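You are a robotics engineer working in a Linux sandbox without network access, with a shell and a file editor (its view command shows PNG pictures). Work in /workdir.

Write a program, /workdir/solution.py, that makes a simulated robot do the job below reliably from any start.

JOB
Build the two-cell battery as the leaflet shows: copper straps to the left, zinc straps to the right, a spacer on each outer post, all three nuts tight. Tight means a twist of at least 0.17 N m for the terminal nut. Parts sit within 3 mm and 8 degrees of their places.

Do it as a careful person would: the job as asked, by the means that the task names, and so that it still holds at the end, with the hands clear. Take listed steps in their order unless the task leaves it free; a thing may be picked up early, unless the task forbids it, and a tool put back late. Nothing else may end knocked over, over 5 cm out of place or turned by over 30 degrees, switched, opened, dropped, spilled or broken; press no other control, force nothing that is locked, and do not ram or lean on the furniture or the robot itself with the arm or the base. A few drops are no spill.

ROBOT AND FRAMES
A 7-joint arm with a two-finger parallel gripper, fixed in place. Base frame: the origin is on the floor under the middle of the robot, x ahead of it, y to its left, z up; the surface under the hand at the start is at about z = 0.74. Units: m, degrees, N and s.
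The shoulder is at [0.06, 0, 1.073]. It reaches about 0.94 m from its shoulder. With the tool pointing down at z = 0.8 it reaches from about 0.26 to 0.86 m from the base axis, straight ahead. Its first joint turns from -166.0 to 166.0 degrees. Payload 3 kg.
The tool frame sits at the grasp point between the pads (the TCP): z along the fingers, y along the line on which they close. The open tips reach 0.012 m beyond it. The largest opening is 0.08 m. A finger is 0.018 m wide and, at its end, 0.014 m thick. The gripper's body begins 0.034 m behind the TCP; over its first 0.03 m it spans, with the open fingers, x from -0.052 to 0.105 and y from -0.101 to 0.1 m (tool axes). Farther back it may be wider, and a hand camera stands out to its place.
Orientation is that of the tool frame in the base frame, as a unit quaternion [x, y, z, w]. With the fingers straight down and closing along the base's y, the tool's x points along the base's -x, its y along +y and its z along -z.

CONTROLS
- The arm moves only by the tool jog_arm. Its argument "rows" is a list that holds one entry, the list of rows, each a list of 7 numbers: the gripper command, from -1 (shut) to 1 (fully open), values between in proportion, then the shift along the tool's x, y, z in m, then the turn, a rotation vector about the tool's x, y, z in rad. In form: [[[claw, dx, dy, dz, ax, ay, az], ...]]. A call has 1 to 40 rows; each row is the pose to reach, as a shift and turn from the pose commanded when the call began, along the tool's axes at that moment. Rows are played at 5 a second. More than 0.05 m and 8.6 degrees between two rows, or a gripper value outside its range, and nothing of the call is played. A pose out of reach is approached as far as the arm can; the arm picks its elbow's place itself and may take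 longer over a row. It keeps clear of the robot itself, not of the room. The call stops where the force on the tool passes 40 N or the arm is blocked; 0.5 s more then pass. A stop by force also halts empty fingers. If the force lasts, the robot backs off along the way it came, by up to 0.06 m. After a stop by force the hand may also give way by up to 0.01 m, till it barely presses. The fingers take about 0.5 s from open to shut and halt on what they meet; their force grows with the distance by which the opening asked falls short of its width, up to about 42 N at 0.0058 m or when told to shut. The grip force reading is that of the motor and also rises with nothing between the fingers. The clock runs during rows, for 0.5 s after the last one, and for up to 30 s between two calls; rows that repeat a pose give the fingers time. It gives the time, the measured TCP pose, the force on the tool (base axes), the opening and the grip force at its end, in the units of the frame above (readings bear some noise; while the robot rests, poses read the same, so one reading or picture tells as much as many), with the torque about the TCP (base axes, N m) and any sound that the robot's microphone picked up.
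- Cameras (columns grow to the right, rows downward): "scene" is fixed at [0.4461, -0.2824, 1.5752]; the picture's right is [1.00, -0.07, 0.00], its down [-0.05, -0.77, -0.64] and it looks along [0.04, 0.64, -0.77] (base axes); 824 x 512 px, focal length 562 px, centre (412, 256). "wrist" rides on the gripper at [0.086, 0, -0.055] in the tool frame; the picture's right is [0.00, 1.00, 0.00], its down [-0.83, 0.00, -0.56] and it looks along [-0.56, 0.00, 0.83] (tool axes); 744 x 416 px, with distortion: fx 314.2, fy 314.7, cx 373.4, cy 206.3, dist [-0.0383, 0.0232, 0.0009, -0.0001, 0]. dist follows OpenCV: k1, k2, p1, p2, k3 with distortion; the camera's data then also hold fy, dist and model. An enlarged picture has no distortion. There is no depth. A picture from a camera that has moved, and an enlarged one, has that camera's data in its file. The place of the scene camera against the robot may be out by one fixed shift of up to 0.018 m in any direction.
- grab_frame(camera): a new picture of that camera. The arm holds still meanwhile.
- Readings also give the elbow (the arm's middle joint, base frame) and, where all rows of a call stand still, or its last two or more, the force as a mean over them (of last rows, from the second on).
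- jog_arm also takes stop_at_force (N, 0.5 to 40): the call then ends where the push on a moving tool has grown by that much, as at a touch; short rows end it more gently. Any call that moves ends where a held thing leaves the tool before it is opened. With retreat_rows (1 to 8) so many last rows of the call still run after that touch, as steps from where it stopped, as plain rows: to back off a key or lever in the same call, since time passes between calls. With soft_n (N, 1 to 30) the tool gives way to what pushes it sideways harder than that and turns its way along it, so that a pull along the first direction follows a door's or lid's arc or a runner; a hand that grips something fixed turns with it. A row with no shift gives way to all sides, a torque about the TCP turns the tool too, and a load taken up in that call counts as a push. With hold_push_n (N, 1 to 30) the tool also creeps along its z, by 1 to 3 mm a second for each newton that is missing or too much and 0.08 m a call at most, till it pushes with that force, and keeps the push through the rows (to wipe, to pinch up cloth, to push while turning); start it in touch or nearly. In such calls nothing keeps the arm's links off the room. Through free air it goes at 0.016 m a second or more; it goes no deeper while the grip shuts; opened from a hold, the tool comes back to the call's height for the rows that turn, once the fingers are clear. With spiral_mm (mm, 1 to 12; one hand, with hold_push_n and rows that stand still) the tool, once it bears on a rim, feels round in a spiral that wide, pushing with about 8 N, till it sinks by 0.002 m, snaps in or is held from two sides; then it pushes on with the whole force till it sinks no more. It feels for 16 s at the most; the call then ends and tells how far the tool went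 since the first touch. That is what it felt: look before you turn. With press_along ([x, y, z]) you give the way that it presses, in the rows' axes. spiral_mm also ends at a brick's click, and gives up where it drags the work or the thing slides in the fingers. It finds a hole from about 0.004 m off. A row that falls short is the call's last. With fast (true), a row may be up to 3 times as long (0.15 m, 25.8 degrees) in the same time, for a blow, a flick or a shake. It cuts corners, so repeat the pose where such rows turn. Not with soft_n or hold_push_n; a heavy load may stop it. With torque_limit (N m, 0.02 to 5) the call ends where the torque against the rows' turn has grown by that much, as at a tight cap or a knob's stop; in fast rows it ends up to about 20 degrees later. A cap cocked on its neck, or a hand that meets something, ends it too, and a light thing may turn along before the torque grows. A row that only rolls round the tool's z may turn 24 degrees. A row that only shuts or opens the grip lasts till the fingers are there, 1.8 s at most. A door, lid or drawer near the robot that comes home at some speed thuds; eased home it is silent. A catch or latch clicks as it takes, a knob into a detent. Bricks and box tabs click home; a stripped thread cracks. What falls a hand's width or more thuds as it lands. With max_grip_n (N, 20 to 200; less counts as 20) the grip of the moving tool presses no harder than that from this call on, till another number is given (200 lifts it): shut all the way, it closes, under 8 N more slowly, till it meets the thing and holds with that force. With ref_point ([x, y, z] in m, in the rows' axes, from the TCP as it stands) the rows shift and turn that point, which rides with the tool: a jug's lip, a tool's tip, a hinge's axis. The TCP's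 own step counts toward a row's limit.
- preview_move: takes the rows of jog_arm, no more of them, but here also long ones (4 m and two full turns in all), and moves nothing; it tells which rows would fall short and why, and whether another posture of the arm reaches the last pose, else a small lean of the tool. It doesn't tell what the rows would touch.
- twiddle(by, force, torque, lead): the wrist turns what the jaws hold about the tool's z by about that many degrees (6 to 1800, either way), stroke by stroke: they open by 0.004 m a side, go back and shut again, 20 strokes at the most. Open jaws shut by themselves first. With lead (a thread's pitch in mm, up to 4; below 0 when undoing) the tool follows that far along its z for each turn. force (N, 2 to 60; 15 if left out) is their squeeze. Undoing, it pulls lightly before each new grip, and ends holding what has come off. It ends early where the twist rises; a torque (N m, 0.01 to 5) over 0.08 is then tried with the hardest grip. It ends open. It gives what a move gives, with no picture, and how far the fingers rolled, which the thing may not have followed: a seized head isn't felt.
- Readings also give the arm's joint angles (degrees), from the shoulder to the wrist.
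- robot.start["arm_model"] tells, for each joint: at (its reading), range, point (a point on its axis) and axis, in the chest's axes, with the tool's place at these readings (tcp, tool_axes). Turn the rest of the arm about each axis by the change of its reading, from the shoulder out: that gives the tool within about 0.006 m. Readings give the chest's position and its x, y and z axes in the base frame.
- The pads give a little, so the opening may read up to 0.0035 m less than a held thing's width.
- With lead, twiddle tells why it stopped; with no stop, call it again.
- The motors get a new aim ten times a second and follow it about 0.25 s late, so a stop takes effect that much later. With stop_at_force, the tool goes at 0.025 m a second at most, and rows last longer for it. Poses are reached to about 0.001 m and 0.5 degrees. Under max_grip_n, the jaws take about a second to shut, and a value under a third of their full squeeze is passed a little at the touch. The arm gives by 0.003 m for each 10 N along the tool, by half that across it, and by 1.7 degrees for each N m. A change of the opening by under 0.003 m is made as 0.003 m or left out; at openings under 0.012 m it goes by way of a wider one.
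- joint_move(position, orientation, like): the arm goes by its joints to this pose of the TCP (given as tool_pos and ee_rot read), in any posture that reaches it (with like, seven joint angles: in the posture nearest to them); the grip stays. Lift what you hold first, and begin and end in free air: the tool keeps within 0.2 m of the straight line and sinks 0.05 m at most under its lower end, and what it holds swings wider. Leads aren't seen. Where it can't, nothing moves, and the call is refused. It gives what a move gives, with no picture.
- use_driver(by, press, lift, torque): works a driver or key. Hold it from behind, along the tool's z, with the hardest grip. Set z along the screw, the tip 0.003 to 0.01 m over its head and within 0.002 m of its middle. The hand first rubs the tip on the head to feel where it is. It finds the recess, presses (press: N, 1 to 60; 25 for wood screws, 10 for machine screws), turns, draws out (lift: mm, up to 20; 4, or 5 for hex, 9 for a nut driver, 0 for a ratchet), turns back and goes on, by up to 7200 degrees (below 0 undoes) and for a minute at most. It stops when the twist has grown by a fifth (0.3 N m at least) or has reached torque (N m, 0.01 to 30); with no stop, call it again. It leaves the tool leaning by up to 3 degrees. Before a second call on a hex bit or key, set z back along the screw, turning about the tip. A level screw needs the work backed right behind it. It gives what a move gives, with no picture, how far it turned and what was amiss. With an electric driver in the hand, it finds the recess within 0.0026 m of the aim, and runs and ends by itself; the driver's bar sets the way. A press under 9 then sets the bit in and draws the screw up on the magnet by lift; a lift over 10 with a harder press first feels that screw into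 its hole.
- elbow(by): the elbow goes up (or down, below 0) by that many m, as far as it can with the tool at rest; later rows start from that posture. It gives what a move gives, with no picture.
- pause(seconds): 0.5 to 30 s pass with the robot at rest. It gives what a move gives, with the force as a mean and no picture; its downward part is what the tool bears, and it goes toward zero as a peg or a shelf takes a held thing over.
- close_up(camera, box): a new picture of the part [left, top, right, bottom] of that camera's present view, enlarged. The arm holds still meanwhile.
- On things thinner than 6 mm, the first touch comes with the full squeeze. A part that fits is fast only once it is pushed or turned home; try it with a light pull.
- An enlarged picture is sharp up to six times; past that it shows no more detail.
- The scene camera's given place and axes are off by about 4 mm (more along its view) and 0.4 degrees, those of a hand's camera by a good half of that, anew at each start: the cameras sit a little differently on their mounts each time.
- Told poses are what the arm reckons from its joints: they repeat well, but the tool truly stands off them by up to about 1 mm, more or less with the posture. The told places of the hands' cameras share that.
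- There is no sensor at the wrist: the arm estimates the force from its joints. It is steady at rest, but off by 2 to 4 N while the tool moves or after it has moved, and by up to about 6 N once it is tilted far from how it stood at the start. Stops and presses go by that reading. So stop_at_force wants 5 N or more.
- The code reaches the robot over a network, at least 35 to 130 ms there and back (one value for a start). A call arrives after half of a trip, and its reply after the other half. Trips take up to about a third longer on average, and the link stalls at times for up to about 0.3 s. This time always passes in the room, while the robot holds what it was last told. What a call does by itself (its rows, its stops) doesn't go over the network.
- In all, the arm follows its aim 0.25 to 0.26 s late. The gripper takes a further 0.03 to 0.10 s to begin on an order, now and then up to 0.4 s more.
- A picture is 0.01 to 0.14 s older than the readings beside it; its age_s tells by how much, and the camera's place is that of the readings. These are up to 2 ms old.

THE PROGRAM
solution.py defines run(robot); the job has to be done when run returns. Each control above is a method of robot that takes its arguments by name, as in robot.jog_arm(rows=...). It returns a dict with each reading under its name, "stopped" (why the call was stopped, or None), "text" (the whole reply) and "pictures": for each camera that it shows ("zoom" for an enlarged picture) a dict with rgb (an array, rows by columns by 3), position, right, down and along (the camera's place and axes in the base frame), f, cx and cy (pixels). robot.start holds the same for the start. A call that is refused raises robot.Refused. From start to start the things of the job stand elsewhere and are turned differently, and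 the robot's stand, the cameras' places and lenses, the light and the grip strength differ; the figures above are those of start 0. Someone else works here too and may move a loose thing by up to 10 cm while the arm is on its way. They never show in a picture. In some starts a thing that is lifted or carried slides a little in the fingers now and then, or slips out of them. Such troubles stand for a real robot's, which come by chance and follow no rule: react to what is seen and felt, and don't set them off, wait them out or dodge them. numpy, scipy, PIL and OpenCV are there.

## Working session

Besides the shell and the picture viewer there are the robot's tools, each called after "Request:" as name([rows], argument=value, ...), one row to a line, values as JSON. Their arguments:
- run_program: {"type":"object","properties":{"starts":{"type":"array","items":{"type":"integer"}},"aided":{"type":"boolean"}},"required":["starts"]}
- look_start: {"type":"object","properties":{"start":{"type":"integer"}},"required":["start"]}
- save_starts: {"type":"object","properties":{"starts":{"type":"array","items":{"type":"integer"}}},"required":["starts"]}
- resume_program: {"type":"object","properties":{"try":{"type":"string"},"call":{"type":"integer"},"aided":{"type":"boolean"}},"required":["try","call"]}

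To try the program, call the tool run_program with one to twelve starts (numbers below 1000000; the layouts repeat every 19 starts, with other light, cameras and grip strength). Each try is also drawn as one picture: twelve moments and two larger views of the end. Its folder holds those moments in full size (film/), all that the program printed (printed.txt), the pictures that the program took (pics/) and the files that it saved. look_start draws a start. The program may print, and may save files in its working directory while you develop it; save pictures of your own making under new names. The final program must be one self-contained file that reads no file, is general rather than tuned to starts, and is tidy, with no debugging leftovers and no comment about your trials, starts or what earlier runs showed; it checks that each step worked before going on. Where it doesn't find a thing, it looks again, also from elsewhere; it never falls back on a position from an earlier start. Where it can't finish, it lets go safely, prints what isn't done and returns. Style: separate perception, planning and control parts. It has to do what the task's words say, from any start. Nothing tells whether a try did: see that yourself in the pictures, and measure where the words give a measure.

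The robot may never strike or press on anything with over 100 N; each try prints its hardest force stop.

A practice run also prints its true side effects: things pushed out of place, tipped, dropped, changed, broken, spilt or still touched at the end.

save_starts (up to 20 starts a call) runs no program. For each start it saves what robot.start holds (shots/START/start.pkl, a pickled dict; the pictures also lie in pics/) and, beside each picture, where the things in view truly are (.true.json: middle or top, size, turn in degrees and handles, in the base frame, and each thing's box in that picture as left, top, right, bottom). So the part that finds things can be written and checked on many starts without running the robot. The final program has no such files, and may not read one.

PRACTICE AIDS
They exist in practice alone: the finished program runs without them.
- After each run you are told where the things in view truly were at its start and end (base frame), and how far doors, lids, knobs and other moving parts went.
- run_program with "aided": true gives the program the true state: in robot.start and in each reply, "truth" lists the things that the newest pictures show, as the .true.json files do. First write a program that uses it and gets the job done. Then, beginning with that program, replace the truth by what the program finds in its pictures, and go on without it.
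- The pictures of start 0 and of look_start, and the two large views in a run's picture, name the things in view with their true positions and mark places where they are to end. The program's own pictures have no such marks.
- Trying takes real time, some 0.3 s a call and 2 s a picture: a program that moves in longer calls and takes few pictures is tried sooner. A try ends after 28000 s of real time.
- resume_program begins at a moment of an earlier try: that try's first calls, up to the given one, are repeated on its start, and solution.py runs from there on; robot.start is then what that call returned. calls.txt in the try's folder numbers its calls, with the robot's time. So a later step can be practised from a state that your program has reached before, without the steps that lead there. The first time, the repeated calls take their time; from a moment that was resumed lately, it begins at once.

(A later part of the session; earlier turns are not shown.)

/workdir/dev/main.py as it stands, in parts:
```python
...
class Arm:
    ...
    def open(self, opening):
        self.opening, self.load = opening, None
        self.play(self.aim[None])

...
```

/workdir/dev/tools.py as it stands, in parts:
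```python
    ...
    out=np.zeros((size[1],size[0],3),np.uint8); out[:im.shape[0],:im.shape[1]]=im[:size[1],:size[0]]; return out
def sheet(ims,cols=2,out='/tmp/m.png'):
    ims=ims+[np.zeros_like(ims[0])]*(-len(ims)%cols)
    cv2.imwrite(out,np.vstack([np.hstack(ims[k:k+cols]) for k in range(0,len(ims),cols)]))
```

View /workdir/runs/031_start173/film.png

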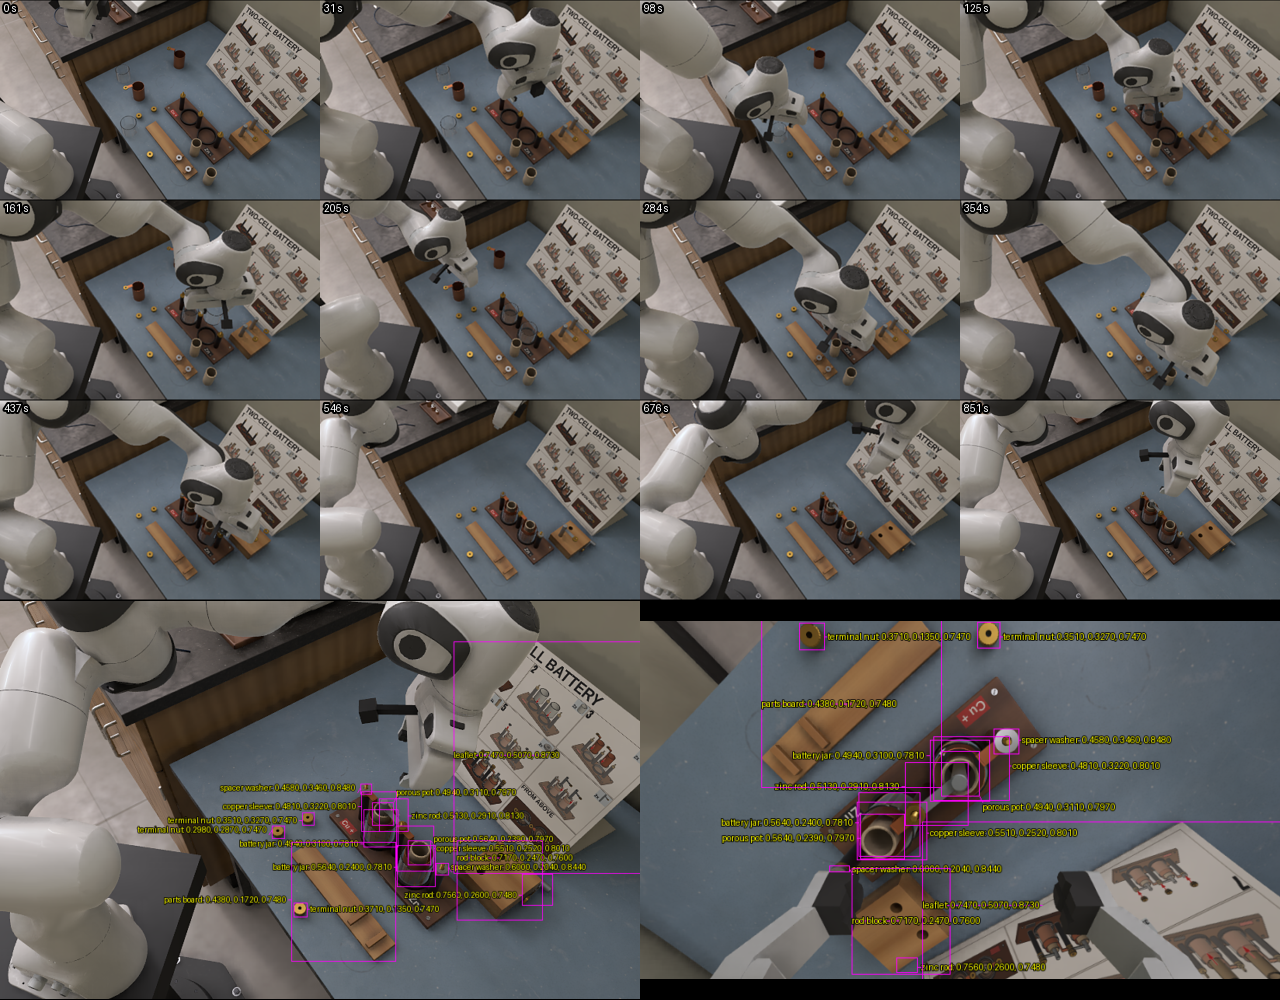

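View /workdir/runs/031_start174/film.png

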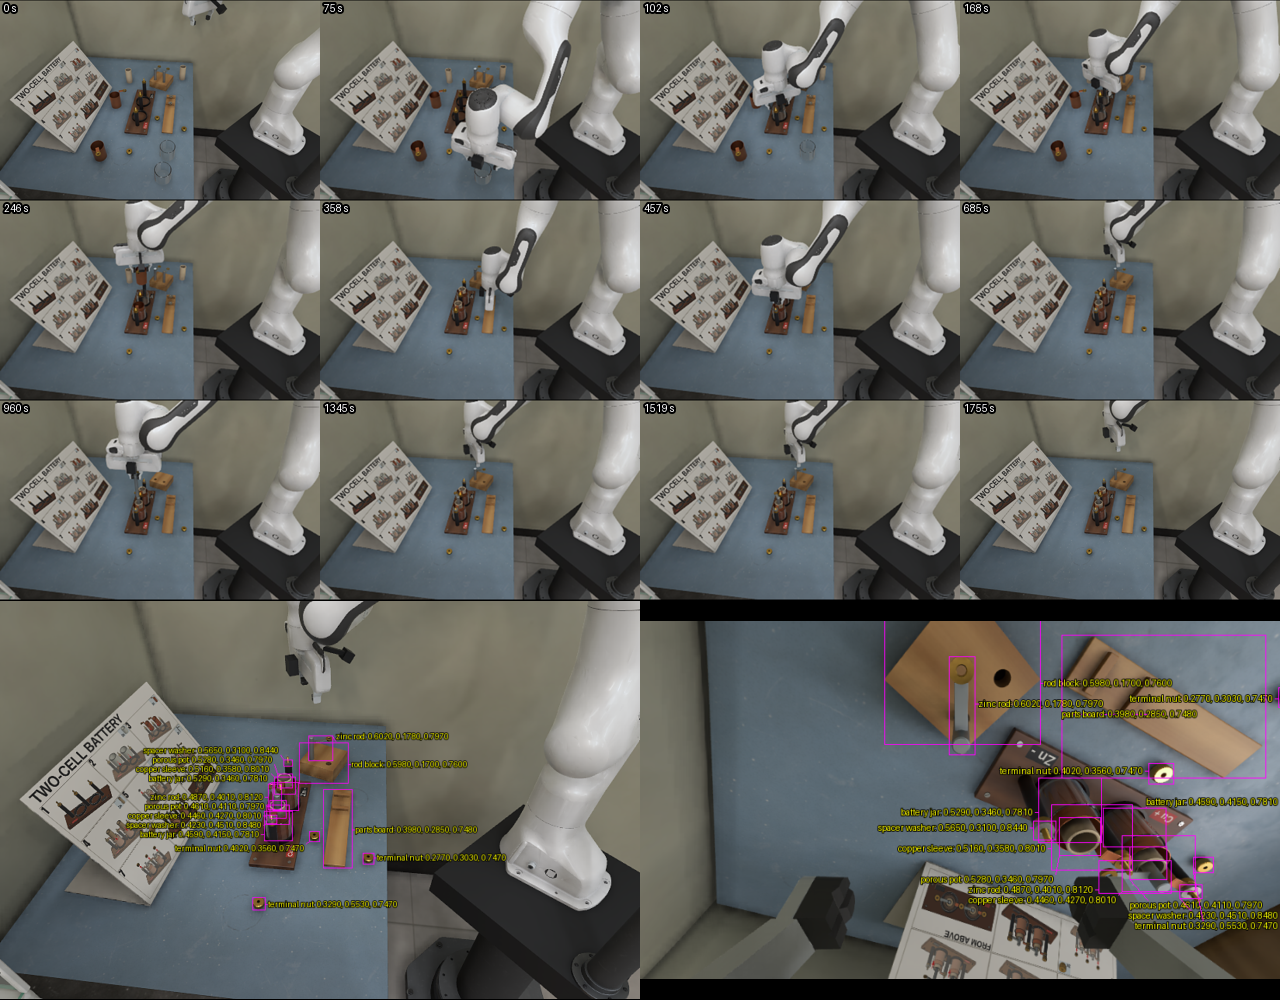

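```bash
cd /workdir && ls runs/031_start174 && ls runs/031_start174/pics | wc -l && sed -n 1,400p dev/src/70_job.py
```

```text
calls.txt
film
film.png
pics
printed.txt
solution.py
272
# ======================================================================================
# Control: the job
# ======================================================================================

TRIES = 16
SNUG, TIGHT = 0.15, 0.19


class Builder:
    """Fills the seats one after another, and checks each before it goes on."""

    def __init__(self, robot):
        self.arm = Arm(robot)
        self.lookout = Lookout(self.arm)
        self.todo = leaflet_steps()
        self.doubts = []
        self.setbacks = 0

    @property
    def scene(self):
        return self.lookout.scene

    @property
    def base(self):
        return self.lookout.base.pose

    def build(self):
        self.lookout.survey()
        while self.todo:
            self.persist(self.todo[0])
            self.todo.pop(0)

    def persist(self, seat):
        """Works on a seat till it is filled, and recovers from setbacks."""
        for _ in range(TRIES):
            try:
                if self.fill(seat):
                    return
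            except Setback as setback:
                print(f"{seat.name}: {setback}")
                self.setbacks += 1
                place = self.arm.tool[:3, 3]
                if not self.free_hand():
                    self.lookout.look_around(place, Thing(seat.shape, self.base @ seat.pose))
        raise Stuck(f"the {seat.name} did not work out")

    def fill(self, seat):
        """Brings a part to the seat, or on its way there. Tells whether the step is done."""
        part = next((thing for thing in self.scene.things if sits(thing, seat, self.base)), None)
        if part:
            self.lookout.examine(part)
        else:
            transfer = self.choose(seat)
            if not self.approach(transfer):
                return False
            self.pick(transfer)
            if transfer.seat is not seat:
                self.set_down(transfer.target)
                return False
            part = self.put(transfer.target, seat)
        if sits(part, seat, self.base) and seat.shape is JAR and self.setbacks:
            self.sound(part)
        part.settled = sits(part, seat, self.base) and (
            seat.shape is not NUT or self.tighten(part, seat))
        return part.settled

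    def choose(self, seat):
        """The next transfer for a seat. While there is none, the parts get a look and a push."""
        for turned in (0.0, 70.0, -60.0, 30.0, -30.0):
            transfer = plan_step(seat, self.base, self.scene)
            if not transfer:
                self.lookout.reconsider(seat.shape, turned)
                transfer = (plan_step(seat, self.base, self.scene)
                            or plan_step(seat, self.base, self.scene, clearing=True))
            if transfer:
                return transfer
            if not any(self.push(part) for part in self.scene.loose(seat.shape)):
                self.scene.barred.clear()
        raise Stuck(f"there is no {seat.shape.name} that the hand can get at")

    def push(self, part):
        """Pushes a part toward the open and finds it again. Tells whether there was a way."""
        arm, stroke = self.arm, plan_push(part, self.scene)
        if not stroke:
            return False
        start, end = stroke
        self.lookout.travel(backed_off(start))
        arm.shut(GRIP)
        if not arm.feel(start):
            arm.move(end, stride=0.002, stop_at_force=TOUCH)
        arm.feel(shifted(arm.aim, 0.03 * UP + 0.15 * (start - end)[:3, 3]))
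        self.lookout.look_around(part.pose[:3, 3])
        return True

    def approach(self, transfer):
        """Takes a close look at the part. Tells whether the plan for it still holds."""
        planned = transfer.part.pose @ transfer.grip
        self.arm.opening = WIDEST
        self.lookout.travel(backed_off(planned))
        self.lookout.inspect(transfer.part)
        distance, angle = separation(planned, transfer.part.pose @ transfer.grip)
        return distance < 0.005 and angle < 8.0

    def pick(self, transfer):
        arm, part = self.arm, transfer.part
        grasp = part.pose @ transfer.grip
        across, arm.opening = openings(part.shape)
        arm.play(np.array([backed_off(grasp)] * 3))
        if arm.feel(grasp):
            self.scene.barred.append(grasp)
            raise Setback("the hand met something on its way to the part")
        arm.shut(GRIP if part.shape.body.bore > 0.01 else FIRM_GRIP)
        if abs(arm.width - across) > 0.004:
            raise Setback("the fingers missed the part")
        self.scene.take(part)
        arm.load = Thing(part.shape, invert(transfer.grip))

    def carry_over(self, target):
        """Brings the held part over a target. Gives how far it is above it."""
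        lift = CARRY_Z - apply(target, self.arm.load.shape.hull)[:, 2].min()
        self.lookout.travel(self.arm.holding(target, lift))
        return lift

    def put(self, target, seat):
        """Carries the held part to a seat and lets go of it there."""
        arm = self.arm
        lift = self.carry_over(target)
        for _ in range(3):
            self.lookout.inspect_load()
            arm.hover(arm.holding(target, lift))
            self.lower(target, seat)
            if arm.has_lowered(target):
                return self.release(shifted(target, -seat.early * UP))
            arm.move(at_height(arm.aim, arm.holding(target, lift)[2, 3]), stride=0.01)
        raise Setback("the part does not go down")

    def lower(self, target, seat):
        """Lowers the held part over its stud or into its hollow, as far as it will go."""
        arm = self.arm
        if seat.post is not None:
            if arm.feel(arm.holding(target, seat.depth + 0.016)):
                return
            target = shifted(target, self.lookout.inspect_load(self.base @ pose(seat.post * EX)))
        elif arm.feel(arm.holding(target, seat.depth + 0.003)):
            return
        arm.hover(arm.holding(target, seat.depth + 0.003))
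        if arm.creep(arm.holding(target)) and not arm.has_lowered(target):
            arm.grope()

    def set_down(self, target):
        """Puts the held part on the table by touch, or a rod back into its block."""
        arm = self.arm
        if arm.load.shape is ROD and lean(target) < 20.0:
            self.put(target, SOCKET)
            return
        lift = self.carry_over(target)
        with suppress(Setback):
            self.lookout.inspect_load()
        arm.hover(arm.holding(target, lift))
        if not arm.feel(arm.holding(target, 0.006)):
            arm.hover(arm.holding(target, 0.006))
            arm.creep(arm.holding(target, -0.006))
        self.release(target)

    def release(self, place):
        """Lets go of the held part, draws back and looks how it has come to rest."""
        arm, part = self.arm, Thing(self.arm.load.shape, place)
        self.scene.things.append(part)
        arm.open(openings(part.shape)[1])
        arm.feel(backed_off(arm.aim, 0.03))
        arm.opening = WIDEST
        arm.move(backed_off(arm.aim, BACK_OFF - 0.03))
        self.lookout.inspect(part)
        return part

    def sound(self, jar):
        """Glass shows too little to tell a jar's mouth from its floor, so the fingers feel."""
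        arm, inside = self.arm, plan_sounding(jar, self.scene)
        self.lookout.travel(backed_off(inside))
        arm.shut(GRIP)
        arm.feel(backed_off(inside, 0.012))
        if arm.creep(inside):
            jar.pose = end_for_end(JAR, jar.pose)
        arm.move(backed_off(inside))

    def run_down(self, nut, home):
        """Runs a nut down its stud. Tells whether it has come down on the straps."""
        for _ in range(4):
            with self.hand_at(nut, home):
                snug = self.arm.twiddle(1800.0, SNUG)
            if nut.pose[2, 3] - home[2] < (0.002 if snug else 0.001):
                return True
        return False

    def tighten(self, nut, seat):
        """Runs a nut down, wrenches it and tries its twist. Tells whether it is home."""
        home = apply(self.base @ seat.pose, -THREAD * UP)
        if not self.run_down(nut, home):
            return False
        for _ in range(6):
            with self.hand_at(nut, home):
                self.arm.wrench()
                tight = self.arm.twiddle(720.0, TIGHT)
            if tight:
                return True
        self.doubts.append(f"the {seat.name} could not be felt to be tight")
        return True

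    @contextmanager
    def hand_at(self, nut, home):
        """Has the open fingers round a nut on its stud; then draws back and looks at the nut."""
        arm, grasp = self.arm, plan_twiddle(np.r_[home[:2], nut.pose[2, 3]])
        arm.opening = openings(NUT)[1]
        self.lookout.travel(backed_off(grasp, 0.03))
        if arm.feel(grasp):
            raise Setback("the hand met something on its way to the nut")
        wrist = arm.wrist
        yield
        nut.pose = shifted(nut.pose, (arm.tool - grasp)[2, 3] * UP)
        arm.feel(backed_off(arm.aim, 0.03))
        arm.wind_to(wrist)
        self.lookout.inspect(nut)

    def free_hand(self):
        """Sets down what the hand holds and draws back. Tells whether a part was set down."""
        arm = self.arm
        with suppress(Setback):
            if arm.load:
                self.set_down(plan_set_down(arm.load, self.scene))
                return True
        with suppress(Setback):
            if arm.load:
                arm.feel(at_height(arm.aim, TABLE_Z))
        arm.open(min(arm.width + 2 * FINGER_GAP, WIDEST))
        arm.feel(backed_off(arm.aim, 0.03))
        return False

    def withdraw(self):
        if self.scene:
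            self.free_hand()
            self.arm.move(at_height(self.arm.aim, max(self.arm.aim[2, 3], TABLE_Z + 0.25)))


def run(robot):
    builder = Builder(robot)
    try:
        builder.build()
    except (Stuck, robot.Refused) as trouble:
        print(f"Stopped: {trouble}")
    builder.withdraw()
    if builder.todo or builder.doubts:
        print("Not done:", ", ".join(builder.doubts + [seat.name for seat in builder.todo]))
    else:
        print("The battery is built and its three nuts are tight.")
```

```bash
cd /workdir && awk 'NR>=225 && NR<=330' runs/031_start174/calls.txt | cut -c1-170; ls runs/031_start174/pics | sed -n 100,170p | tr '\n' ' '
```

```text
225 600.2 s close_up
226 601.7 s jog_arm
227 605.2 s jog_arm
228 606.2 s jog_arm
229 611.5 s jog_arm
230 611.7 s close_up
231 612.9 s jog_arm
232 614.8 s jog_arm
233 616.4 s jog_arm
234 616.5 s close_up
235 617.7 s jog_arm
236 618.8 s jog_arm
237 621.8 s jog_arm
238 624.0 s jog_arm
239 624.2 s close_up
240 625.4 s jog_arm
241 627.3 s jog_arm
242 629.0 s jog_arm
243 632.8 s jog_arm
244 632.9 s close_up
245 634.1 s jog_arm
246 639.3 s jog_arm
247 648.0 s jog_arm
248 649.0 s jog_arm
249 650.0 s jog_arm
250 652.7 s jog_arm
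251 654.1 s jog_arm
252 654.2 s close_up
253 685.1 s jog_arm
254 685.2 s close_up
255 686.7 s jog_arm
256 690.3 s jog_arm
257 691.4 s jog_arm
258 696.7 s jog_arm
259 696.9 s close_up
260 698.0 s jog_arm
261 699.1 s jog_arm
262 701.0 s jog_arm
263 702.7 s jog_arm
264 702.8 s close_up
265 704.0 s jog_arm
266 705.0 s jog_arm
267 707.0 s jog_arm
268 708.7 s jog_arm
269 708.8 s close_up
270 710.0 s jog_arm
271 711.9 s jog_arm
272 713.6 s jog_arm
273 717.1 s jog_arm
274 717.2 s close_up
275 718.4 s jog_arm
276 719.5 s jog_arm
277 724.7 s jog_arm
278 733.4 s jog_arm
279 734.2 s jog_arm
280 735.2 s jog_arm
281 737.9 s jog_arm
282 739.3 s jog_arm
283 739.5 s close_up
284 770.3 s jog_arm
285 770.4 s close_up
286 771.8 s jog_arm
287 775.2 s jog_arm
288 776.3 s jog_arm
289 781.5 s jog_arm
290 781.7 s close_up
291 782.9 s jog_arm
292 783.9 s jog_arm
293 785.7 s jog_arm
294 787.4 s jog_arm
295 787.5 s close_up
296 788.7 s jog_arm
297 789.7 s jog_arm
298 791.7 s jog_arm
299 793.3 s jog_arm
300 793.4 s close_up
301 794.6 s jog_arm
302 795.8 s jog_arm
303 797.7 s jog_arm
304 799.4 s jog_arm
305 802.9 s jog_arm
306 803.0 s close_up
307 804.2 s jog_arm
308 805.2 s jog_arm
309 810.5 s jog_arm
310 811.5 s jog_arm
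311 812.5 s jog_arm
312 821.2 s jog_arm
313 822.1 s jog_arm
314 823.4 s jog_arm
315 826.0 s jog_arm
316 827.4 s jog_arm
317 827.6 s close_up
318 858.4 s jog_arm
319 858.5 s close_up
320 860.0 s jog_arm
321 863.7 s jog_arm
322 864.7 s jog_arm
323 870.0 s jog_arm
324 870.2 s close_up
325 871.4 s jog_arm
326 872.4 s jog_arm
327 875.6 s jog_arm
328 877.8 s jog_arm
329 877.9 s close_up
330 879.1 s jog_arm
224_zoom.png 229_zoom.json 229_zoom.png 234_zoom.json 234_zoom.png 239_zoom.json 239_zoom.png 246_zoom.json 246_zoom.png 258_zoom.json 258_zoom.png 261_zoom.json 261_zoom.png 266_zoom.json 266_zoom.png 270_zoom.json 270_zoom.png 275_zoom.json 275_zoom.png 281_zoom.json 281_zoom.png 289_zoom.json 289_zoom.png 292_zoom.json 292_zoom.png 297_zoom.json 297_zoom.png 302_zoom.json 302_zoom.png 307_zoom.json 307_zoom.png 312_zoom.json 312_zoom.png 322_zoom.json 322_zoom.png 325_zoom.json 325_zoom.png 330_zoom.json 330_zoom.png 335_zoom.json 335_zoom.png 340_zoom.json 340_zoom.png 346_zoom.json 346_zoom.png 358_zoom.json 358_zoom.png 361_zoom.json 361_zoom.png 366_zoom.json 366_zoom.png 371_zoom.json 371_zoom.png 376_zoom.json 376_zoom.png 381_zoom.json 381_zoom.png 393_zoom.json 393_zoom.png 395_zoom.json 395_zoom.png 401_zoom.json 401_zoom.png 405_zoom.json 405_zoom.png 410_zoom.json 410_zoom.png 416_zoom.json 416_zoom.png 425_zoom.json 425_zoom.png 
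```

```bash
cd /workdir && cat dev/src/60_lookout.py
```

```text
# ======================================================================================
# Control: keeping track of the scene
# ======================================================================================

KIT = {BLOCK: 1, BOARD: 1, SLEEVE: 2, POT: 2, ROD: 2, NUT: 3, SPACER: 2, JAR: 2}


class Lookout:
    """Moves the camera about and keeps the scene up to date.

    Mirages are the places where a close look did not find the thing that was thought there.
    """

    def __init__(self, arm):
        self.arm = arm
        self.scene = None
        self.base = None
        self.mirages = []

    def travel(self, goal):
        """Goes to a pose over all things. If there is no way, tries from the first posture."""
        arm = self.arm
        points = apply(arm.load.pose, arm.load.shape.hull) if arm.load else np.zeros((0, 3))
        stopped = arm.follow(route(arm.aim, goal, self.scene, points))
        if stopped == OUT_OF_REACH:
            arm.unwind()
            stopped = arm.follow(route(arm.aim, goal, self.scene, points))
        if stopped:
            self.scene.barred.append(goal)
            raise Setback(f"the arm did not get there: {stopped}")

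    def views_of(self, points, distance, yaws):
        """Whole views of some points, from those sides that the arm can get to."""
        ground, views = Ground(self.scene), []
        self.arm.opening = WIDEST
        for point, yaw in zip(points, yaws):
            goal = vantage(point, distance, ground, yaw)
            if goal is not None:
                with suppress(Setback):
                    self.travel(goal)
                    views.append(self.arm.look())
        return views

    def sweep(self, turned=0.0):
        """Views that together show all of the table that the arm can reach."""
        table, side = self.scene.table, 0.27 * self.scene.table_size[1]
        points = [(x, y * side, TABLE_Z + 0.02) for x, y in (
            (0.15, -1), (0.15, 0), (0.15, 1), (0.38, 1), (0.38, 0), (0.38, -1))]
        return self.views_of(apply(table, points), 0.36, [bearing(table[:3, 0]) + turned] * 6)

    def overview(self, direction):
        """From high up: the table, the light's colour and the leaflet."""
        high = SHOULDER + 0.42 * heading(direction) + 0.18 * UP
        self.arm.swing(pose(high, hand_rotation(direction, -8.0)))
        view = self.arm.look()
        self.arm.camera.cast = np.median(view.tint[blue_pixels(view)], axis=0)
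        scene = find_table([view])
        leaflet = scene and scene.table_size.min() > 0.5 and find_leaflet([view], scene)
        if leaflet:
            scene.things.append(leaflet)
            self.scene = scene

    def find_base(self, views):
        """Finds the base, and looks at it from three sides to calibrate the camera."""
        fits = search(BASE, views, self.scene, count=3)
        if not fits:
            return []
        base, more = Thing(BASE, fits[0].pose, settled=True), []
        self.scene.things.append(base)
        middle = base.pose[:3, 3]
        for turned in (-85.0, 0.0, 85.0):
            with suppress(Setback):
                self.travel(pose(middle + 0.23 * UP, hand_rotation(azimuth(middle) + turned)))
                more.append(self.arm.look())
        base.pose = calibrate(self.arm.camera, base.pose, more)
        if base.pose is None:
            self.scene.things.remove(base)
        else:
            self.base = base
        return more

    def missing(self):
        return {shape: count - len(self.scene.all(shape)) for shape, count in KIT.items()
                if count > len(self.scene.all(shape))}

    def review(self, views, anyhow, near=None):
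        """Drops what the views show to be gone, and searches them for what is missing."""
        scene = self.scene
        for thing in [t for t in scene.things if t.shape in KIT and not t.settled]:
            fit = locate(thing.shape, thing.pose, views, scene.besides(thing))
            if fit.seen > 0.6 and fit.quality < FAIR:
                scene.things.remove(thing)
            elif fit.seen > 0.6:
                thing.pose = fit.pose
        for shape, count in self.missing().items():
            for fit in search(shape, views, scene, near, anyhow, 2 * count + 2):
                refuted = fit.quality < 0.65 and any(
                    span(fit.pose[:3, 3], place) < 0.01 for place in self.mirages)
                if count and not refuted and not clashes(shape, fit.pose[None], scene)[0]:
                    scene.things.append(Thing(shape, fit.pose))
                    count -= 1

    def survey(self):
        """Finds the table, the base and all the parts."""
        table = find_table([View(self.arm.robot.start["pictures"]["scene"], Camera())])
        middle = apply(table.table, table.table_size[0] / 2 * EX) if table else self.arm.aim[:3, 3]
        for turned in (0.0, -15.0, 15.0, -40.0, 40.0):
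            if not self.scene:
                self.overview(azimuth(middle) + turned)
        if not self.scene:
            raise Stuck("the table and the leaflet are not to be seen")
        self.take_stock(anyhow=False)
        if not self.base:
            raise Stuck("the base is not to be seen")

    def take_stock(self, anyhow=True):
        """Looks over the whole table, from other sides too while something is missing."""
        for turned in (0.0, 70.0, -60.0):
            views = self.sweep(turned)
            if views and not self.base:
                views += self.find_base(views)
            if views and self.base:
                self.review(views, anyhow or turned != 0.0)
                if not self.missing():
                    return

    def look_around(self, point, hunch=None):
        """After trouble at some point: looks there, and all over if that isn't enough.

        The hunch is a part on its seat, where a lost one may have come to rest.
        """
        point = np.r_[point[:2], TABLE_Z + 0.03]
        views = self.views_of([point] * 2, 0.3, azimuth(point) + np.array([-30.0, 60.0]))
        if views:
            self.review(views, anyhow=True, near=(point, 0.22))
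        if hunch and hunch.shape in self.missing() and span(point, hunch.pose[:3, 3]) < 0.04:
            fit = locate(hunch.shape, hunch.pose, views, self.scene.besides())
            if fit.quality > FAIR + 0.1 and fit.seen > 0.3:
                self.scene.things.append(Thing(hunch.shape, fit.pose))
        if self.missing():
            self.take_stock()

    def inspect(self, thing, stay=False):
        """Takes a close look at a thing from where the hand is, or else from a better place.

        Only a look at one of its ends tells for sure where a pot has its mouth.
        """
        shape, others, here = thing.shape, self.scene.besides(thing), self.arm.aim
        view = self.arm.look(apply(thing.pose, shape.hull))
        fit = locate(shape, thing.pose, [view], others)
        end_on = shows_end(shape, fit.pose, view)
        if shape in (POT, NUT):
            fit = right_way_up(shape, fit, [view], others, 1.0 if shape is POT and end_on else 1.35)
        unsure = fit.seen < 0.1 or (shape is POT and fit.quality >= FAIR and not end_on)
        if unsure and not stay:
            self.examine(thing)
            self.travel(here)
        elif fit.seen < 0.1 or fit.quality < FAIR:
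            self.scene.things.remove(thing)
            self.mirages.append(thing.pose[:3, 3])
            raise Setback(f"the {shape.name} is not where it should be")
        else:
            thing.pose = fit.pose

    def examine(self, thing, turned=0.0):
        """Goes to a thing and inspects it."""
        middle = apply(thing.pose, thing.shape.middle)
        yaw, slant = azimuth(middle) + turned, 15.0
        if thing.shape is POT and abs(lean(thing.pose) - 90.0) < 40.0:
            ends = bearing(thing.pose[:3, 2]) + np.array([0.0, 180.0])
            yaw, slant = ends[np.abs(wrap(ends - yaw)).argmin()], 45.0
        goal = vantage(middle, 0.2, Ground(self.scene), yaw, slant)
        if goal is None:
            raise Setback(f"the {thing.shape.name} cannot be looked at")
        self.arm.opening = WIDEST
        self.travel(goal)
        self.inspect(thing, stay=True)

    def reconsider(self, shape, turned):
        """Looks anew at the loose parts of a kind, and all over if some thing is missing."""
        for thing in self.scene.loose(shape):
            with suppress(Setback):
                self.examine(thing, turned)
        if self.missing():
            self.take_stock()

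    def inspect_load(self, post=None):
        """Finds how the part sits in the fingers. Gives how far the post is off its place."""
        arm, load = self.arm, self.arm.load
        points = apply(arm.tool @ load.pose, load.shape.hull)
        if post is not None:
            points = np.r_[points, apply(post, POST.hull[POST.hull[:, 2] > FLANGE_TOP + 0.004])]
        view = arm.look(points)
        fit = locate_held(load.shape, arm.tool, load.pose, view, self.scene.besides())
        hold = invert(arm.tool) @ fit.pose
        if fit.quality < FAIR or separation(invert(hold), invert(load.pose))[0] > 0.011:
            raise Setback("the part is not where it was gripped")
        load.pose = hold
        if post is None:
            return np.zeros(3)
        return locate_post(post, view, [*self.scene.besides(self.base), (load.shape, fit.pose)])
```

```bash
cd /workdir && cat dev/harness.py | head -150; python - <<'E'
import glob,os
pics=sorted(glob.glob('runs/031_start174/pics/*.png'))
calls=[l.split() for l in open('runs/031_start174/calls.txt')]
cs=[c for c in calls if c[-1] in('close_up','grab_frame')]
print(len(pics),len(cs))
pics=[p for p in pics if not os.path.basename(p).startswith('000')]
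for p,c in list(zip(pics,cs))[36:60]: print(os.path.basename(p),c)
E
```

```text
"""Development wrapper: logs calls, saves views, logs fits against the truth."""
import sys,time,pickle,cv2,numpy as np,os,resource,traceback
sys.path.insert(0,'/workdir/dev')
cv2.setNumThreads(1)
np.set_printoptions(precision=4,suppress=True,linewidth=200)
OUT=sys.stdout
DROP={}; MOCK=None; TILT=0
class Spy:
    def __init__(s,robot): s.r=robot; s.start=robot.start; s.Refused=robot.Refused; s.n=0; s.last=robot.start; s.truth=robot.start.get('truth'); s.t=robot.start['t']; s.armed=False; s.rng=np.random.default_rng(int(abs(sum(robot.start['joint angles']))*10)+int(robot.start['pictures']['wrist']['f']*100))
    def __getattr__(s,name):
        f=getattr(s.r,name)
        def call(**kw):
            if name=='jog_arm' and s.armed and len(kw)==1 and len(kw['rows'][0])>8:
                s.armed=False; rows=kw['rows'][0]; w=s.last['width']
                far=np.linalg.norm(np.array(rows)[:,1:4],axis=1)
                k=int(np.argmax(far>min(s.rng.choice([.05,.06,.07,.08] if TILT else [.03,.05,.07,.09,.11,.12]),far.max()-1e-6)))
                k=min(k,len(rows)-4); claw=min(1,2*(w+.012)/.08-1)
                print('INJECT at',far[k].round(3))
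                if TILT:
                    from scipy.spatial.transform import Rotation as R
                    x=rows[k]; R0=R.from_rotvec(x[4:])
                    tl=[[x[0]]+x[1:4]+(R0*R.from_rotvec([0,np.radians(a),0])).as_rotvec().tolist() for a in np.arange(1,5)*TILT/4]
                    r=f(rows=[rows[:k+1]+tl+[[claw]+tl[-1][1:]]*4+[[-1]+tl[-1][1:]]*3]); s.n+=1; s.last=r
                else: r=f(rows=[rows[:k]+[[claw]+x[1:] for x in rows[k:k+3]]+[[-1]+rows[k+2][1:]]*3]); s.n+=1; s.last=r
                r=dict(r); r['stopped']='the held thing left the tool'; return r
            r=f(**kw); s.n+=1
            if 'tool_pos' in r: s.last=r
            if r.get('truth'): s.truth=r['truth']
            if name not in('close_up','preview_move'):
                o={k:v for k,v in kw.items() if k!='rows'}
                extra={k:v for k,v in r.items() if k not in STD}
                o.pop('press_along',0)
                print('#%d %s n=%d %s t=%.0f p=%s F=%s M=%.2f g=%.0f w=%.4f j=%s %s %s'%(s.n,name[:3],len(kw.get('rows',[[]])[0]),o or '',r['t'],r['tool_pos'],r['wrist_force'],r['moment'][2],r['grip_force'],r['width'],[round(j) for j in r['joint angles']],'STOP '+r['stopped'] if r['stopped'] else '',extra or ''))
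            return r
        return call
STD={'stopped','text','t','tool_pos','ee_rot','wrist_force','moment','width','grip_force','joint angles','elbow','chest position','chest axes','pictures','truth','scene','wrist','mean force',"joints allow a turn about the tool's z of"}
TN={'jar':'battery jar','copper sleeve':'copper sleeve','porous pot':'porous pot','zinc rod':'zinc rod','spacer':'spacer washer','nut':'terminal nut','parts board':'parts board','rod block':'rod block','leaflet':'leaflet'}
def mm(v): return '['+' '.join('%.1f'%(1000*x) for x in v)+']'
def setup(M,robot):
    sys.stdout=open('log.txt','w',buffering=1)
    spy=Spy(robot); look=M.Arm.look; count=[0]
    def logged(self,points=None):
        v=look(self,points); v.name='v%03d'%count[0]; count[0]+=1
        cv2.imwrite(v.name+'.png',v.rgb[:,:,::-1],[cv2.IMWRITE_PNG_COMPRESSION,1])
        pickle.dump(dict(position=v.told[:3,3],right=v.told[:3,0],down=v.told[:3,1],along=v.told[:3,2],f=v.f,cx=v.centre[0]+.5,cy=v.centre[1]+.5,tp=self.tool[:3,3],tR=self.tool[:3,:3],w=self.width,truth=spy.truth,seat=self.camera.seat,cast=self.camera.cast),open(v.name+'.pkl','wb'))
        print('#%d look %s f=%.0f'%(spy.n,v.name,v.f)); return v
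    M.Arm.look=logged
    def versus(shape,T):
        c=[t for t in spy.truth or [] if t['name']==TN.get(shape.name)]
        if not c: return ''
        P=M.apply(T,shape.hull); mid=(P.min(0)+P.max(0))/2
        if shape.lug and M.lean(T)<10: mid=M.apply(T,(shape.hull.min(0)+shape.hull.max(0))/2)
        t=min(c,key=lambda t:np.linalg.norm(mid-t['centre']))
        s='TRUTH d=%s tilt %s'%(mm(mid-t['centre']),t['tilt'])
        if shape.lug: s+=' dyaw %.1f'%M.wrap(M.bearing(T[:3,0])-t['yaw']-(180 if shape is M.SLEEVE else 0))
        return s
    depth=[0]; fits=[]
    def traced(name):
        f=getattr(M,name)
        def g(*a,**k):
            depth[0]+=1
            try: r=f(*a,**k)
            finally: depth[0]-=1
            if depth[0]==0:
                shape=a[0]
                if name=='search':
                    print('  search',shape.name,'anyhow' if len(a)>4 and a[4] else '',' | '.join('q%.2f s%.1f %s l%.0f %s'%(x.quality,x.seen,x.pose[:3,3].round(3),M.lean(x.pose),versus(shape,x.pose)) for x in r[:5]))
                elif name!='calibrate':
                    guess,views=(a[1]@a[2],[a[3]]) if name=='locate_held' else (a[1],a[2])
                    d=M.invert(guess)@r.pose
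                    fits.append((name,shape.name,[v.name for v in views],guess,r.pose,r.quality,r.seen,[(s.name,T) for s,T in (k.get('others') or (a[-1] if name!='fit_shape' else []))]))
                    pickle.dump(fits,open('fits.pkl','wb'))
                    print('  %s %s q%.2f s%.2f moved %s rot %s lean %.1f %s'%(name,shape.name,r.quality,r.seen,mm(M.apply(r.pose,shape.middle)-M.apply(guess,shape.middle)),np.degrees(M.Rotation.from_matrix(d[:3,:3]).as_rotvec()).round(1),M.lean(r.pose),versus(shape,r.pose)))
            return r
        setattr(M,name,g)
    for n in('search','locate','locate_held','fit_shape','calibrate'): traced(n)
    choose=M.Builder.choose
    def chosen(self,seat):
        sc=self.scene
        pickle.dump(dict(table=sc.table,size=sc.table_size,things=[(t.shape.name,t.pose) for t in sc.things],settled=[t.settled for t in sc.things],sockets=sc.sockets,seat=self.arm.camera.seat,cast=self.arm.camera.cast),open('scene.pkl' if not os.path.exists('scene.pkl') else 'scene_%d.pkl'%spy.n,'wb'))
        out=t=choose(self,seat); direct=t.seat is seat; a,b=t.part.pose@t.grip,t.target@t.grip
        print('== %s %s cost %.1f depth %.4f off %.4f tilt %.0f/%.0f roll %.0f/%.0f r %.2f at %s  [%s]'%(seat.name,'direct' if direct else 'STAGE %s %.0f>%.0f'%(t.part.shape.name,M.lean(t.part.pose),M.lean(t.target)),t.cost,t.part.shape.body.high-t.grip[2,3]+.012,M.span(t.grip[:3,3],0),180-M.lean(a),180-M.lean(b),*[M.swing_and_yaw(x)[1]-M.azimuth(x[:3,3]) for x in (a,b)],M.span(a[:3,3],M.SHOULDER),t.part.pose[:3,3].round(3),usage()))
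        return out
    M.Builder.choose=chosen
    push=M.Builder.push
    def pushed(self,part):
        print('== %s PUSH'%self.todo[0].name,part.pose[:3,3].round(3),'lean %.0f'%M.lean(part.pose)); return push(self,part)
    M.Builder.push=pushed
    sits=M.sits
    def sat(part,seat,base):
        r=sits(part,seat,base); off=M.invert(base@seat.pose)@part.pose
        if sys._getframe(1).f_code.co_name!='fill': return r
        print('  SITS' if r else '  NOT SEATED',seat.name,mm(off[:3,3]),'lean %.1f yaw %.1f'%(M.lean(off),M.bearing(off[:3,0]) if part.shape.lug else 0)); return r
    M.sits=sat
    pick=M.Builder.pick; done=set()
    def picked(self,transfer):
        pick(self,transfer); seat=self.todo[0].name
        if seat not in done and spy.rng.random()<DROP.get(transfer.part.shape.name,0): spy.armed=True
        done.add(seat)
    M.Builder.pick=picked
    if MOCK:
        tighten=M.Builder.tighten
        M.Builder.tighten=lambda self,nut,seat: tighten(self,nut,seat) if seat.name in MOCK else True
    def say(*a):
        print('!!',*a); print(*a,file=OUT)
    M.print=say
    return spy
T0=time.time()
def usage():
    u=resource.getrusage(resource.RUSAGE_SELF); return 'real %.0f cpu %.0f s %.0f MB'%(time.time()-T0,u.ru_utime+u.ru_stime,u.ru_maxrss/1024)
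def run(M,robot):
    spy=setup(M,robot)
    try: M.run(spy)
    except Exception:
        traceback.print_exc(file=sys.stdout); raise
    finally: print('END',usage()); print(usage(),'sim',spy.last['t'],file=OUT)
136 134
177_zoom.png ['148', '380.7', 's', 'close_up']
179_zoom.png ['150', '387.4', 's', 'close_up']
184_zoom.png ['155', '399.0', 's', 'close_up']
188_zoom.png ['158', '402.3', 's', 'close_up']
194_zoom.png ['164', '414.4', 's', 'close_up']
196_zoom.png ['166', '417.1', 's', 'close_up']
202_zoom.png ['171', '428.3', 's', 'close_up']
206_zoom.png ['175', '435.5', 's', 'close_up']
215_zoom.png ['183', '462.4', 's', 'close_up']
219_zoom.png ['187', '471.2', 's', 'close_up']
221_zoom.png ['189', '475.2', 's', 'close_up']
224_zoom.png ['191', '508.2', 's', 'close_up']
229_zoom.png ['196', '519.2', 's', 'close_up']
234_zoom.png ['201', '526.8', 's', 'close_up']
239_zoom.png ['206', '534.5', 's', 'close_up']
246_zoom.png ['212', '544.3', 's', 'close_up']
258_zoom.png ['223', '568.7', 's', 'close_up']
261_zoom.png ['225', '600.2', 's', 'close_up']
266_zoom.png ['230', '611.7', 's', 'close_up']
270_zoom.png ['234', '616.5', 's', 'close_up']
275_zoom.png ['239', '624.2', 's', 'close_up']
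281_zoom.png ['244', '632.9', 's', 'close_up']
289_zoom.png ['252', '654.2', 's', 'close_up']
292_zoom.png ['254', '685.2', 's', 'close_up']
```

```bash
cd /workdir && cat > /tmp/mont.py <<'E'
import sys,cv2,numpy as np
d=sys.argv[1]; names=sys.argv[2:]
ims=[]
for n in names:
    im=cv2.imread(f'{d}/pics/{n}_zoom.png')
    s=min(500/im.shape[1],380/im.shape[0]); im=cv2.resize(im,None,fx=s,fy=s,interpolation=cv2.INTER_AREA)
    c=np.zeros((380,500,3),np.uint8); c[:im.shape[0],:im.shape[1]]=im
    cv2.putText(c,n,(5,20),0,.7,(0,255,255),2); ims.append(c)
while len(ims)%3: ims.append(np.zeros((380,500,3),np.uint8))
cv2.imwrite('/tmp/m.png',np.vstack([np.hstack(ims[i:i+3]) for i in range(0,len(ims),3)]))
E
python /tmp/mont.py runs/031_start174 196 202 206 215 219 221 224 229 234; sed -n 164,200p runs/031_start174/calls.txt | tr '\n' ';'
```

```text
164 414.4 s close_up;165 417.0 s jog_arm;166 417.1 s close_up;167 418.6 s jog_arm;168 422.3 s jog_arm;169 423.3 s jog_arm;170 428.2 s jog_arm;171 428.3 s close_up;172 429.5 s jog_arm;173 430.5 s jog_arm;174 435.4 s jog_arm;175 435.5 s close_up;176 437.5 s jog_arm;177 438.5 s jog_arm;178 442.0 s jog_arm;179 457.0 s jog_arm;180 458.2 s jog_arm;181 460.8 s jog_arm;182 462.3 s jog_arm;183 462.4 s close_up;184 463.6 s jog_arm;185 466.2 s jog_arm;186 471.0 s jog_arm;187 471.2 s close_up;188 475.1 s jog_arm;189 475.2 s close_up;190 508.0 s jog_arm;191 508.2 s close_up;192 509.6 s jog_arm;193 513.1 s jog_arm;194 514.1 s jog_arm;195 519.0 s jog_arm;196 519.2 s close_up;197 520.3 s jog_arm;198 521.4 s jog_arm;199 524.5 s jog_arm;200 526.7 s jog_arm;
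```

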